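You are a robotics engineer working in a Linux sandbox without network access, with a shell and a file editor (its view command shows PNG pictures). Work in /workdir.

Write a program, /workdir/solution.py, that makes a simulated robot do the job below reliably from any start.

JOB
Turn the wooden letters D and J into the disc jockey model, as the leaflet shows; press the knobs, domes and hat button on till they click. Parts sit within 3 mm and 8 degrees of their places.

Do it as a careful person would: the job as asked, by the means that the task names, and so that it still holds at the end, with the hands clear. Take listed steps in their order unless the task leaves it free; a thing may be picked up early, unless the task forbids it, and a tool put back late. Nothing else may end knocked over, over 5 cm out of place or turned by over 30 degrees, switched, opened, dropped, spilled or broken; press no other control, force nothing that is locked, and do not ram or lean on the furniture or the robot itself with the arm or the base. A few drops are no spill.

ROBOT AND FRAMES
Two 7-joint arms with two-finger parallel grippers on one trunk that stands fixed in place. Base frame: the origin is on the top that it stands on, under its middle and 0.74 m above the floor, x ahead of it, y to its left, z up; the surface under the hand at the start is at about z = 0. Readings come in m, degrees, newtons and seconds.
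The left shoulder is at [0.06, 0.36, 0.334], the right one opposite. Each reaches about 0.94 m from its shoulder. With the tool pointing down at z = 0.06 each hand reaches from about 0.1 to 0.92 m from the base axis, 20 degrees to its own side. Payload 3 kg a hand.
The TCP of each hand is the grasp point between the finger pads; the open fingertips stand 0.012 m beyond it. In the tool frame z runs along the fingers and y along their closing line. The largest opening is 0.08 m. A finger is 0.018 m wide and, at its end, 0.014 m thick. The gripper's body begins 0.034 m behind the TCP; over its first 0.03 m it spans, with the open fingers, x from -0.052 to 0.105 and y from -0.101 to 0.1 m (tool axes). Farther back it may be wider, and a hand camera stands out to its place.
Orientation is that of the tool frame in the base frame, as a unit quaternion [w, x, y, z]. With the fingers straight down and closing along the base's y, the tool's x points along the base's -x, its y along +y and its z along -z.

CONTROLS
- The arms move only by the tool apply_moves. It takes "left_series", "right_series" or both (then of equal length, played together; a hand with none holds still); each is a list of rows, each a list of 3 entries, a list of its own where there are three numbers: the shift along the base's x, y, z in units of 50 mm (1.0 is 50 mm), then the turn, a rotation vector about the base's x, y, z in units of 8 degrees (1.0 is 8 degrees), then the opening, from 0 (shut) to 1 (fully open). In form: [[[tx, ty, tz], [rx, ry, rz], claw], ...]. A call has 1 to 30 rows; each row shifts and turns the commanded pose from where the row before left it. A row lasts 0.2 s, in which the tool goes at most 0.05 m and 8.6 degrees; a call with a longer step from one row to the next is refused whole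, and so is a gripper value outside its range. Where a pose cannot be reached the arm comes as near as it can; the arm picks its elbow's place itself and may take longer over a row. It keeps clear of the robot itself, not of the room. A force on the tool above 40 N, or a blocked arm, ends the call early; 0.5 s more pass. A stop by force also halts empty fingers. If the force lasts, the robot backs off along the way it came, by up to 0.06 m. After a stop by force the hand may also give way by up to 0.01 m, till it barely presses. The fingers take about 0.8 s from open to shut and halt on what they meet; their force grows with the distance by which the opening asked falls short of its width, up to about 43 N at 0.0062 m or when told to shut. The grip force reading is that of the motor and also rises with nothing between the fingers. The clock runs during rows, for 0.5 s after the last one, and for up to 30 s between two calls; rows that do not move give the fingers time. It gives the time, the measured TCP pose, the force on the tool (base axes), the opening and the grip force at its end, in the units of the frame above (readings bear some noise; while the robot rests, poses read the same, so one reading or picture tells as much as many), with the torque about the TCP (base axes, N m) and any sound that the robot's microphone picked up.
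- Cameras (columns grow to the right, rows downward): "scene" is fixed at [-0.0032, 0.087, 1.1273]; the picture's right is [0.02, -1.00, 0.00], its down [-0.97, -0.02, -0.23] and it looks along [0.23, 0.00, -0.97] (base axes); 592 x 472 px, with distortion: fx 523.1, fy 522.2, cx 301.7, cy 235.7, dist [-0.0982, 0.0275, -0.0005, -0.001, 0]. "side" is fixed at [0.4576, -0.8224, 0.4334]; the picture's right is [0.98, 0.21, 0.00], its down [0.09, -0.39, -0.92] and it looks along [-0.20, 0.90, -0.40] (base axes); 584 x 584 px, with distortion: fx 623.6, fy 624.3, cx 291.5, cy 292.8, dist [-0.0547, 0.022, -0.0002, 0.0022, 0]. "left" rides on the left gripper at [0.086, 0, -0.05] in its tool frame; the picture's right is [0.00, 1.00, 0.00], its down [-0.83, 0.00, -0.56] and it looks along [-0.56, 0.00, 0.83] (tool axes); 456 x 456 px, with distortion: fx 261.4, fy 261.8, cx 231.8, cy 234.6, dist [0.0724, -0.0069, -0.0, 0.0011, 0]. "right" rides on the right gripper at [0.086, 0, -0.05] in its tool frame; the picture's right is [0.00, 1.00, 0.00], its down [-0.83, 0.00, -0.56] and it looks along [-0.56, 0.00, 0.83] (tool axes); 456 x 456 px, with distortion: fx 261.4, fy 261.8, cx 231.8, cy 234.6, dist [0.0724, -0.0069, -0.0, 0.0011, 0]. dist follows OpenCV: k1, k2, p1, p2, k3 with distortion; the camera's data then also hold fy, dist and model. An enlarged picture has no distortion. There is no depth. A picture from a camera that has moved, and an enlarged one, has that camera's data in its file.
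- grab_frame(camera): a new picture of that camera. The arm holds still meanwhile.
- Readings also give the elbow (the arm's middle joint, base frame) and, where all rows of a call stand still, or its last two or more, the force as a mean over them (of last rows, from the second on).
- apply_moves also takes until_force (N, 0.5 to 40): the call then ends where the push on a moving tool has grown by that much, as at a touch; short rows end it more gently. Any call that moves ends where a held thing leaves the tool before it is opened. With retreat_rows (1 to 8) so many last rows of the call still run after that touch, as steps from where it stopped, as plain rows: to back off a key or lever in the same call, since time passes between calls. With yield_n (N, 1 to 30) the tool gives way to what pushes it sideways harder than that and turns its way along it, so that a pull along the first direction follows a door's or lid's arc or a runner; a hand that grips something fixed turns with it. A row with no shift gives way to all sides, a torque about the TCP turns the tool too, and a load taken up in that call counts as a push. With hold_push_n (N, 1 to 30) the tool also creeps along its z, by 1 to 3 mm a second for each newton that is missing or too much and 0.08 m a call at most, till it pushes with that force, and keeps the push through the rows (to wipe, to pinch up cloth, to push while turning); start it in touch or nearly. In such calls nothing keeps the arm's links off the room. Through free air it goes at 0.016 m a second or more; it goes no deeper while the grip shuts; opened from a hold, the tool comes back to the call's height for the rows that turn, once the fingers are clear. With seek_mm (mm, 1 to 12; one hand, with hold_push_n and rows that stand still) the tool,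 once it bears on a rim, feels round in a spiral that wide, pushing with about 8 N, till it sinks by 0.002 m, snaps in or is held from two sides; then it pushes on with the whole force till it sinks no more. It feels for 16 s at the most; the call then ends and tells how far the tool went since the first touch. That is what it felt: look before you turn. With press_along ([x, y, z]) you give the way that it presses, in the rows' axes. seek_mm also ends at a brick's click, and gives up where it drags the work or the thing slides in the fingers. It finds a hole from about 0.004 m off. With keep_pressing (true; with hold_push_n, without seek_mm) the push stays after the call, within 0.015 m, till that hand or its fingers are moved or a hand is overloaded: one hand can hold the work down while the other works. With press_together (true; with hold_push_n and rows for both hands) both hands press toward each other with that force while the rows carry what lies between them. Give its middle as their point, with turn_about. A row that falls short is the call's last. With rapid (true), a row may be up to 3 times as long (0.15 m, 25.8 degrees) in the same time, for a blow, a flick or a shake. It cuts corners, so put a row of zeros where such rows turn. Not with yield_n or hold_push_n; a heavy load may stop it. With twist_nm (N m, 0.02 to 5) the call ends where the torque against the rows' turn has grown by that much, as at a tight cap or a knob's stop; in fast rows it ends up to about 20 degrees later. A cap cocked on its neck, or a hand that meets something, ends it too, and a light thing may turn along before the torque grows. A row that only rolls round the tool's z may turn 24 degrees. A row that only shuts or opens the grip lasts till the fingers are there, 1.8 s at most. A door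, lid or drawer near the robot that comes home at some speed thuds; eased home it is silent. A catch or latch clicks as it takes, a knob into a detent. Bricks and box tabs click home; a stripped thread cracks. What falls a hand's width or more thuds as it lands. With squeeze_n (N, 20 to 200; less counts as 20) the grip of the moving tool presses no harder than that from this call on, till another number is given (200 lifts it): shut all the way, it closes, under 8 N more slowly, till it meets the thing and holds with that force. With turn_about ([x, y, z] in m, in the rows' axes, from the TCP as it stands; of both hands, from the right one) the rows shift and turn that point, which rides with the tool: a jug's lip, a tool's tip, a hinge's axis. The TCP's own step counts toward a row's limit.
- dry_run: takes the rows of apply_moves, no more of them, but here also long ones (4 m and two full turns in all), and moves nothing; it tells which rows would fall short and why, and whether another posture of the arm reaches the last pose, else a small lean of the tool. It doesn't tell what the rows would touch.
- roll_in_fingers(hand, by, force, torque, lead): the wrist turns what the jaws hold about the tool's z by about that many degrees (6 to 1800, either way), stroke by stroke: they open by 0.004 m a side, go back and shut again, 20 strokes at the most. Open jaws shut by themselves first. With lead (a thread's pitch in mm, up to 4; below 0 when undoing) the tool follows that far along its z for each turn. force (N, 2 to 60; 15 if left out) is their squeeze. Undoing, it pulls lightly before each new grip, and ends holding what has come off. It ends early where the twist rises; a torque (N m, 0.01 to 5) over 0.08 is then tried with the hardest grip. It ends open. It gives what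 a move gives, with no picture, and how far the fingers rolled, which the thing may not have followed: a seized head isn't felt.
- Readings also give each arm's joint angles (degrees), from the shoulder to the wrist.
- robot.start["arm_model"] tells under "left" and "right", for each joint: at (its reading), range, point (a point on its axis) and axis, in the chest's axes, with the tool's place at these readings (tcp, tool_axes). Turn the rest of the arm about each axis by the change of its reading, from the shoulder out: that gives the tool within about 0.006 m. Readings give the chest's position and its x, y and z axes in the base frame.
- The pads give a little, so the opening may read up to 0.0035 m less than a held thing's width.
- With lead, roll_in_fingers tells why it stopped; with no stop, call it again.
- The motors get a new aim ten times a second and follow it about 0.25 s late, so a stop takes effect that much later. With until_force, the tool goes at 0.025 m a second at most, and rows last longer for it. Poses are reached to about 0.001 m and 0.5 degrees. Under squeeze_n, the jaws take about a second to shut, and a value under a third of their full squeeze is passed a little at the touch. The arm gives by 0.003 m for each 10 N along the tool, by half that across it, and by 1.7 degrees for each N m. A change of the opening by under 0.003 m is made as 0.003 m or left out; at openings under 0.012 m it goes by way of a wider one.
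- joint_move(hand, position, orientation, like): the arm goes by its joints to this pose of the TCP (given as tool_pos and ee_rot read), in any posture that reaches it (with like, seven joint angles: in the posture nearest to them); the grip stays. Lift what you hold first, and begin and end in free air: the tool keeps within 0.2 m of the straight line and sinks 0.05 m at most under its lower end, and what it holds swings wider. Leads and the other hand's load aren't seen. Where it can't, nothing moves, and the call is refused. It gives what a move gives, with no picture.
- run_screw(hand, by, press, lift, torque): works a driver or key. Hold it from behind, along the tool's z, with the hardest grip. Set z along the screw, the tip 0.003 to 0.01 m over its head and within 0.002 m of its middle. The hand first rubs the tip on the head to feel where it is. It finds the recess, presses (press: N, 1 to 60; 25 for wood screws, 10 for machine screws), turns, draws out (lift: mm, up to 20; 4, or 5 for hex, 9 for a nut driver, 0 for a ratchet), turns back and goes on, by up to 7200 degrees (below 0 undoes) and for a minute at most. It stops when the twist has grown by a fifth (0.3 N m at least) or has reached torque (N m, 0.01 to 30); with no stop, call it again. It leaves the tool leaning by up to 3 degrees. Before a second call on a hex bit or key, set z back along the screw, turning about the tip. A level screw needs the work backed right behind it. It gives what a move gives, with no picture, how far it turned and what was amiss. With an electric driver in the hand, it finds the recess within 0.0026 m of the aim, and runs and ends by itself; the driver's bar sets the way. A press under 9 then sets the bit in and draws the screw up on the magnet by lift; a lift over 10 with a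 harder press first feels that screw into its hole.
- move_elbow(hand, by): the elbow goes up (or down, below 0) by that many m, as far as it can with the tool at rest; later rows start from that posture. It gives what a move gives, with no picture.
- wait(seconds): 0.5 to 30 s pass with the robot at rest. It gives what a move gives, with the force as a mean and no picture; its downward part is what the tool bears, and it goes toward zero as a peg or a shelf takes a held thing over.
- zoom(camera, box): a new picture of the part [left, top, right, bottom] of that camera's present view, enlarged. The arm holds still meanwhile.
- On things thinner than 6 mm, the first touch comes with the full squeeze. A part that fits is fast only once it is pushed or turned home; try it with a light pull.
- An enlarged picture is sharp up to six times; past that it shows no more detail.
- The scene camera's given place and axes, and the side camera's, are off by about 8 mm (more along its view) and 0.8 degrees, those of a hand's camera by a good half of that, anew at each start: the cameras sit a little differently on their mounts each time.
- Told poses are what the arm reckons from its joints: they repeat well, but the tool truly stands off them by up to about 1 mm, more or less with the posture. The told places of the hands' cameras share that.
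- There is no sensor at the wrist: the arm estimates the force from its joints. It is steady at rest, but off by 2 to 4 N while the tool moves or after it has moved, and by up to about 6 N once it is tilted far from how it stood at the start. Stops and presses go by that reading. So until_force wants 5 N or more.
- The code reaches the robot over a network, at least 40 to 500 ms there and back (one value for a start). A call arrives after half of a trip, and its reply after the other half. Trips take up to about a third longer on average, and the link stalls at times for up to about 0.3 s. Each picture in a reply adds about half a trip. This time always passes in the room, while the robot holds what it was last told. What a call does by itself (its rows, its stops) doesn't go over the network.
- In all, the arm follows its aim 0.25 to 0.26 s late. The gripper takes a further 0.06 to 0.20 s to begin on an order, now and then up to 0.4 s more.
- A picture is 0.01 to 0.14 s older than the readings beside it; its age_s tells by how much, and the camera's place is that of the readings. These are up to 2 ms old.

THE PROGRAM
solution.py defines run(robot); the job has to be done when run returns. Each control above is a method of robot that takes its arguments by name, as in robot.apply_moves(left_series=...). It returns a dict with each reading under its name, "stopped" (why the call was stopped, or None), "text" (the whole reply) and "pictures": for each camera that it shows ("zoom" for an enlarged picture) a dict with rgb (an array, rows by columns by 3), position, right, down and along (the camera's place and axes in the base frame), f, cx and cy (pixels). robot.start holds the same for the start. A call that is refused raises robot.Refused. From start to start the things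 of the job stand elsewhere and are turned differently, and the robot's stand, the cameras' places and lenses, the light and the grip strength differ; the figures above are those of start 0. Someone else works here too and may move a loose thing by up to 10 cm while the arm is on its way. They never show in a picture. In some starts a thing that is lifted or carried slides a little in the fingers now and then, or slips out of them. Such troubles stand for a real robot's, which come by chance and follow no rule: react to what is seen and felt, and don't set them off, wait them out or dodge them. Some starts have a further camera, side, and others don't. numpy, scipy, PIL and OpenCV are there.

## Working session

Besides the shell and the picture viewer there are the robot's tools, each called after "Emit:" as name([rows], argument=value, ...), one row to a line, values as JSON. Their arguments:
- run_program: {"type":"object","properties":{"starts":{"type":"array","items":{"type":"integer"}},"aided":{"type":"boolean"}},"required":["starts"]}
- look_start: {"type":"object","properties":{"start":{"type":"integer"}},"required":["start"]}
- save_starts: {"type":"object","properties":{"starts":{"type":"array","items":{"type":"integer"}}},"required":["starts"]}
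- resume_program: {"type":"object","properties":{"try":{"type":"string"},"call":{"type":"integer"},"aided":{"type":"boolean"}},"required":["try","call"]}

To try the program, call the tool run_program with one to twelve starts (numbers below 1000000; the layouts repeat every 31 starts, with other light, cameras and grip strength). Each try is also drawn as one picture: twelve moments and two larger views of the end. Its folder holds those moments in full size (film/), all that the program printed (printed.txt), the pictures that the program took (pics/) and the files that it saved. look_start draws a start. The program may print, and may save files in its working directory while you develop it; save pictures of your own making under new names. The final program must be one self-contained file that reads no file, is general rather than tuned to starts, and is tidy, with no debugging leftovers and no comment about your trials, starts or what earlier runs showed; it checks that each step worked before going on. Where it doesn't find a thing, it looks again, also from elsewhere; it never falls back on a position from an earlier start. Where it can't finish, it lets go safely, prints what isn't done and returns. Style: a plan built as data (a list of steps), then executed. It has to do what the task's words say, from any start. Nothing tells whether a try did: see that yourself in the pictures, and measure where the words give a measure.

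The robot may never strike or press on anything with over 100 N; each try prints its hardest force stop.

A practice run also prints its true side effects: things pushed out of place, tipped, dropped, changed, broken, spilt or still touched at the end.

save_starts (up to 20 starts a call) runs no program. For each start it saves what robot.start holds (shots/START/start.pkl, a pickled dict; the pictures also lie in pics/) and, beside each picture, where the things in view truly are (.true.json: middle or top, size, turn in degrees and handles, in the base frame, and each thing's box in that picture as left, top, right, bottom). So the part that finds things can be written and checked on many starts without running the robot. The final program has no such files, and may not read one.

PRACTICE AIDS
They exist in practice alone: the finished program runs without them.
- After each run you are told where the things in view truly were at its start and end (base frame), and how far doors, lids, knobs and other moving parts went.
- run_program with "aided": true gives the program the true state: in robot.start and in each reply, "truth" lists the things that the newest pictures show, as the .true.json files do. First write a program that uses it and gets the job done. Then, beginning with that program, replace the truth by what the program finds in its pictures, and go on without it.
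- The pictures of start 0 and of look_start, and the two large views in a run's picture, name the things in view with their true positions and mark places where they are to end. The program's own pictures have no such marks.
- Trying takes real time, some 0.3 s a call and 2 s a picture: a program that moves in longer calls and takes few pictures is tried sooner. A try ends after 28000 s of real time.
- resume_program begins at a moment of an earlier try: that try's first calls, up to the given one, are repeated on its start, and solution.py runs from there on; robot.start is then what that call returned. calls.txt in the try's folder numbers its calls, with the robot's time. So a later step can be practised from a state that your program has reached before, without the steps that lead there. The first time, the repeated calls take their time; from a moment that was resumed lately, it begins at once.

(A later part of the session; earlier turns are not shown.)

View /workdir/tmp/end0.png

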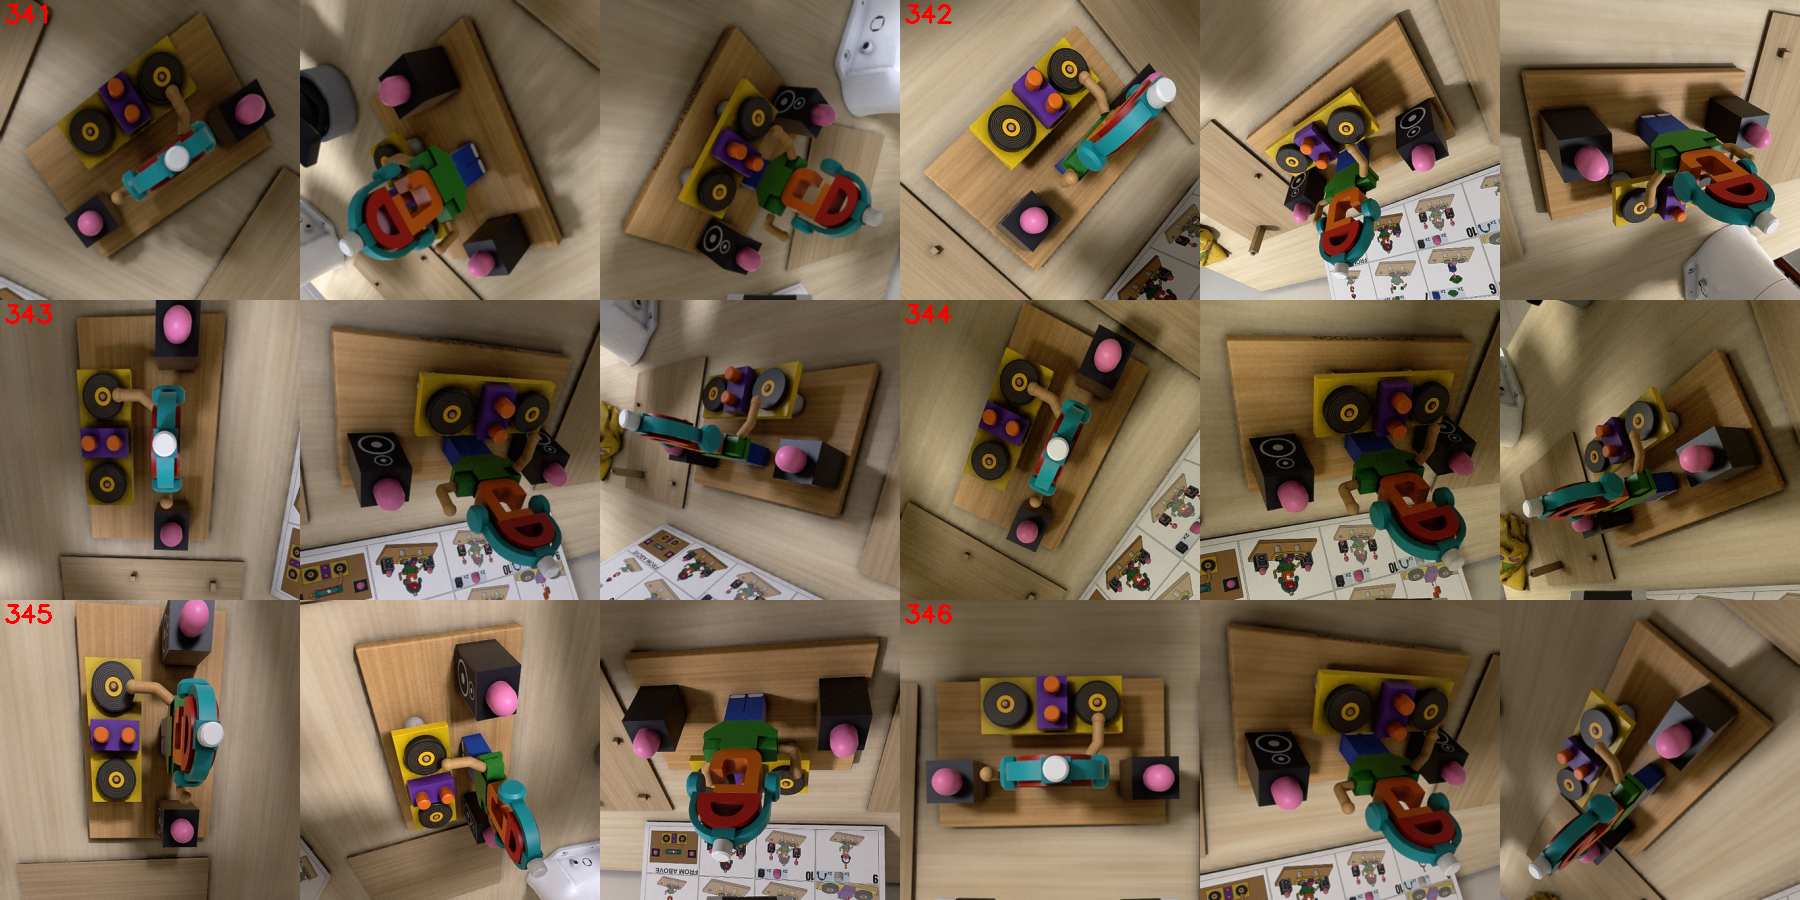

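View /workdir/tmp/end1.png

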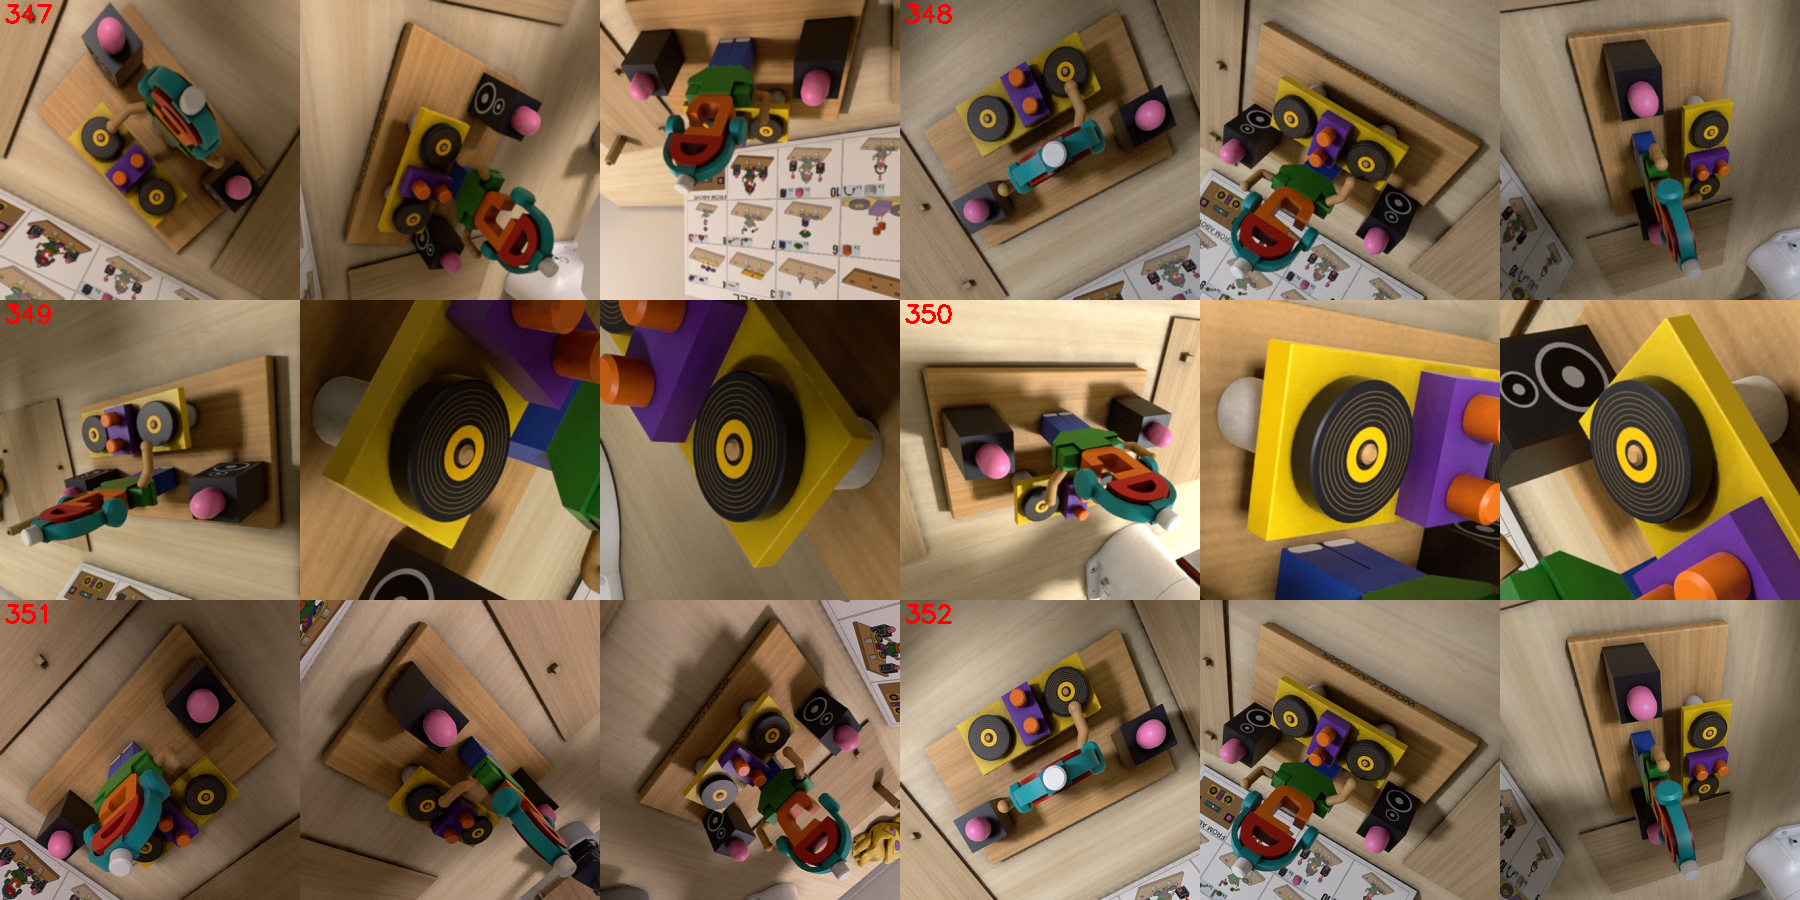

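```bash
cd /workdir; grep -n "met something" -B8 -A3 src/*.py | cut -c1-170; grep -vE " (zoom|joint_move|apply_moves|wait|grab_frame|dry_run)$" runs/049_start350/calls.txt | head; cat > tmp/m49b.py <<'E'
import glob,cv2,numpy as np
f=sorted(glob.glob('/workdir/runs/049_start349/pics/*_zoom.png'),key=lambda p:int(p.split('/')[-1].split('_')[0]))[-8:-2]
ims=[cv2.resize(cv2.imread(p),(440,440),interpolation=cv2.INTER_AREA) for p in f]
cv2.imwrite('/workdir/tmp/a.png',np.vstack([np.hstack(ims[:3]),np.hstack(ims[3:])]))
E
python tmp/m49b.py; cmp solution.py runs/049_start350/solution.py && echo "solution.py is the tested file"
```

```text
src/60_hand.py-164-            stopped = self.play(rows[first:first + MAX_ROWS], **options)['stopped']
src/60_hand.py-165-            if stopped:
src/60_hand.py-166-                return stopped
src/60_hand.py-167-
src/60_hand.py-168-    def creep(self, goal):
src/60_hand.py-169-        """Moves slowly along a lane, where nothing should be in the way."""
src/60_hand.py-170-        self.trail.append(self.pose)
src/60_hand.py-171-        if self.glide(goal, 0.025, until_force=GUARD_FORCE) or gap(self.pose, goal)[0] > 3 * MM:
src/60_hand.py:172:            raise Setback(f'the {self.side} hand met something')
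src/60_hand.py-173-
src/60_hand.py-174-    def back_out(self):
src/60_hand.py-175-        """Follows the trail into free air, gently at first."""
solution.py is the tested file
```

View /workdir/tmp/a.png

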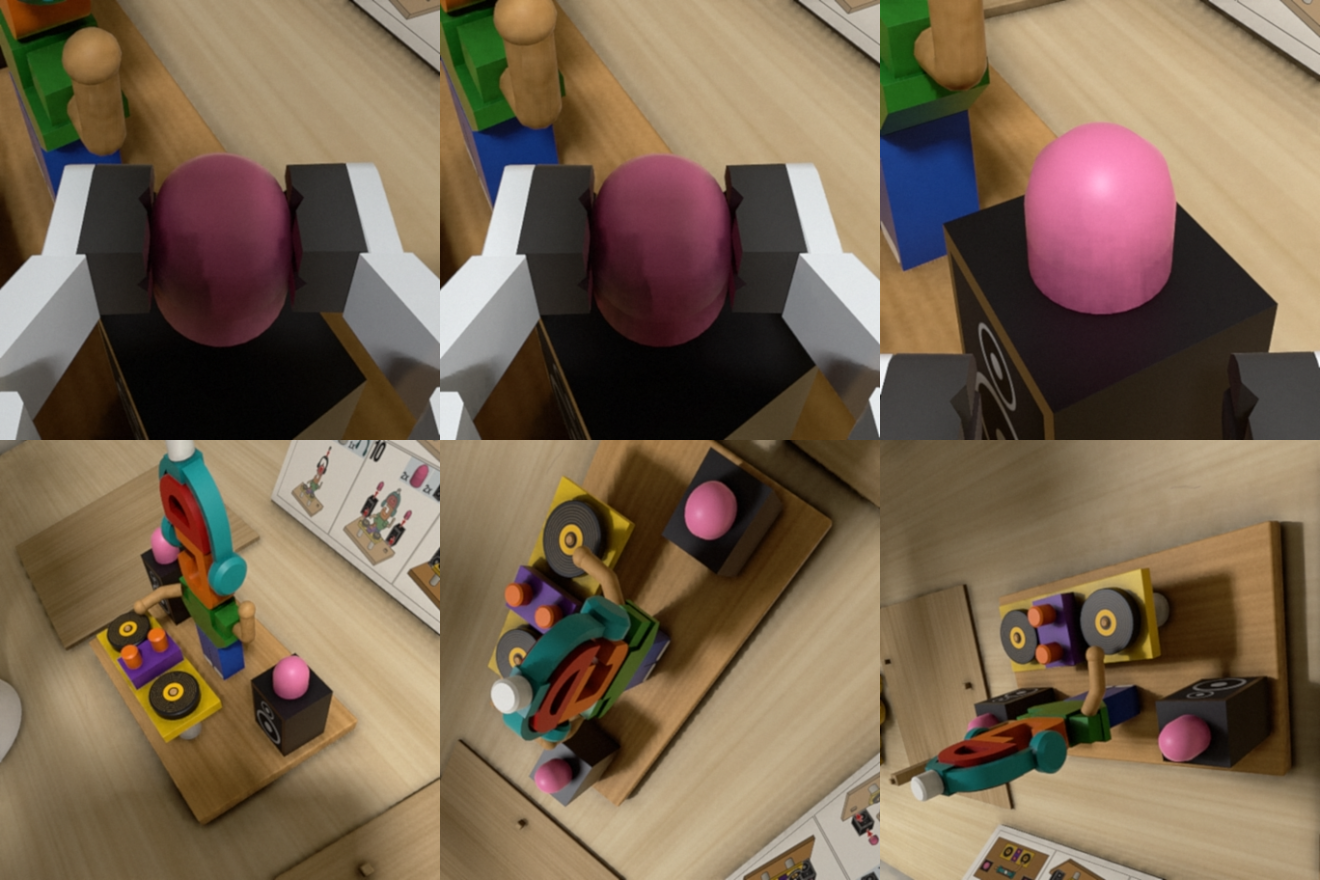

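View /workdir/runs/049_start350/film.png

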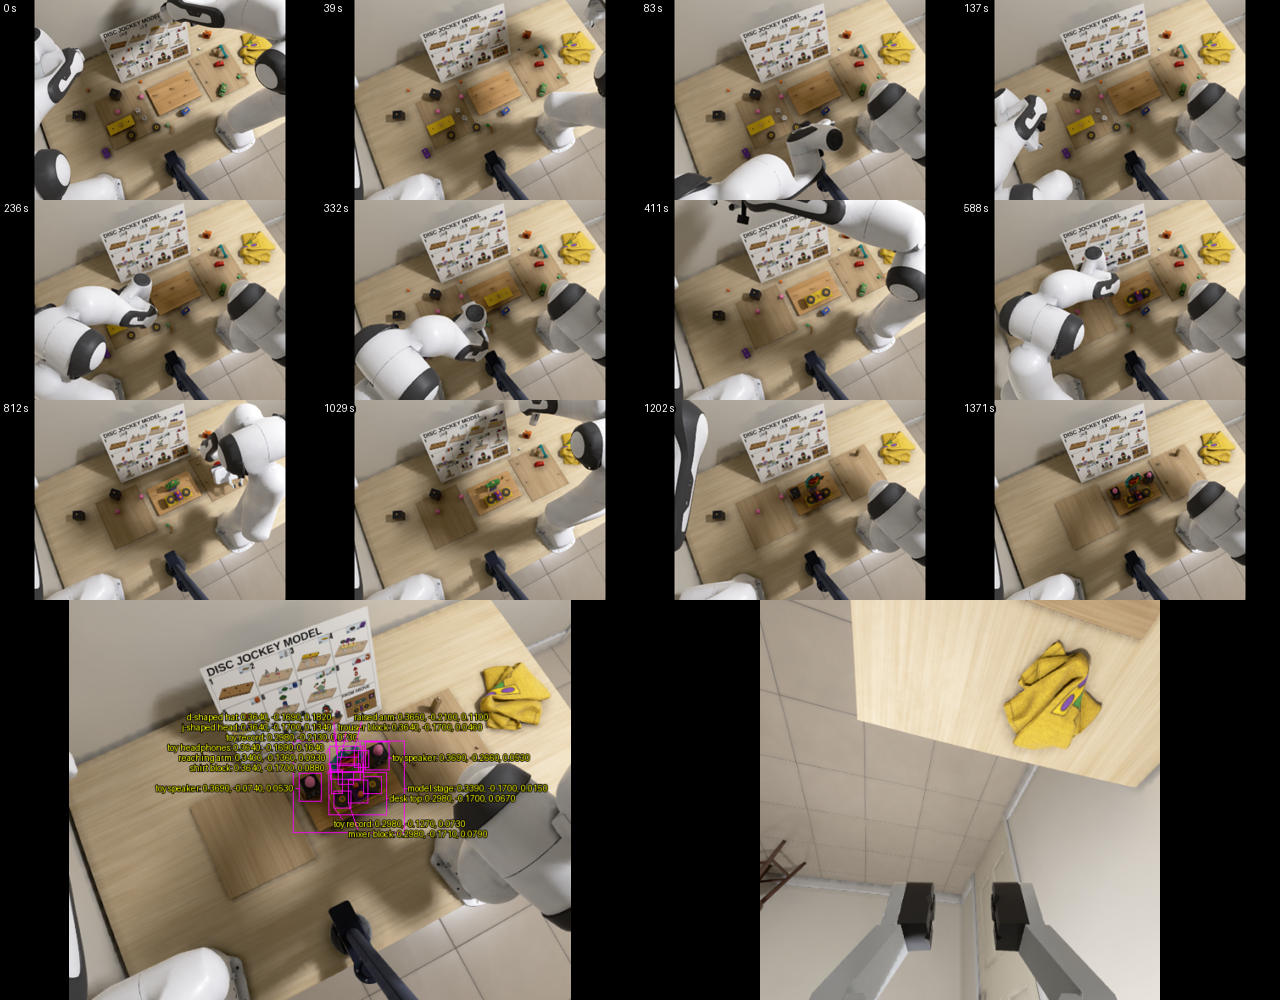

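```bash
cd /workdir; cmp solution.py /tmp/final_049.py && python -m py_compile solution.py && wc -l solution.py
```

```text
3263 solution.py
```

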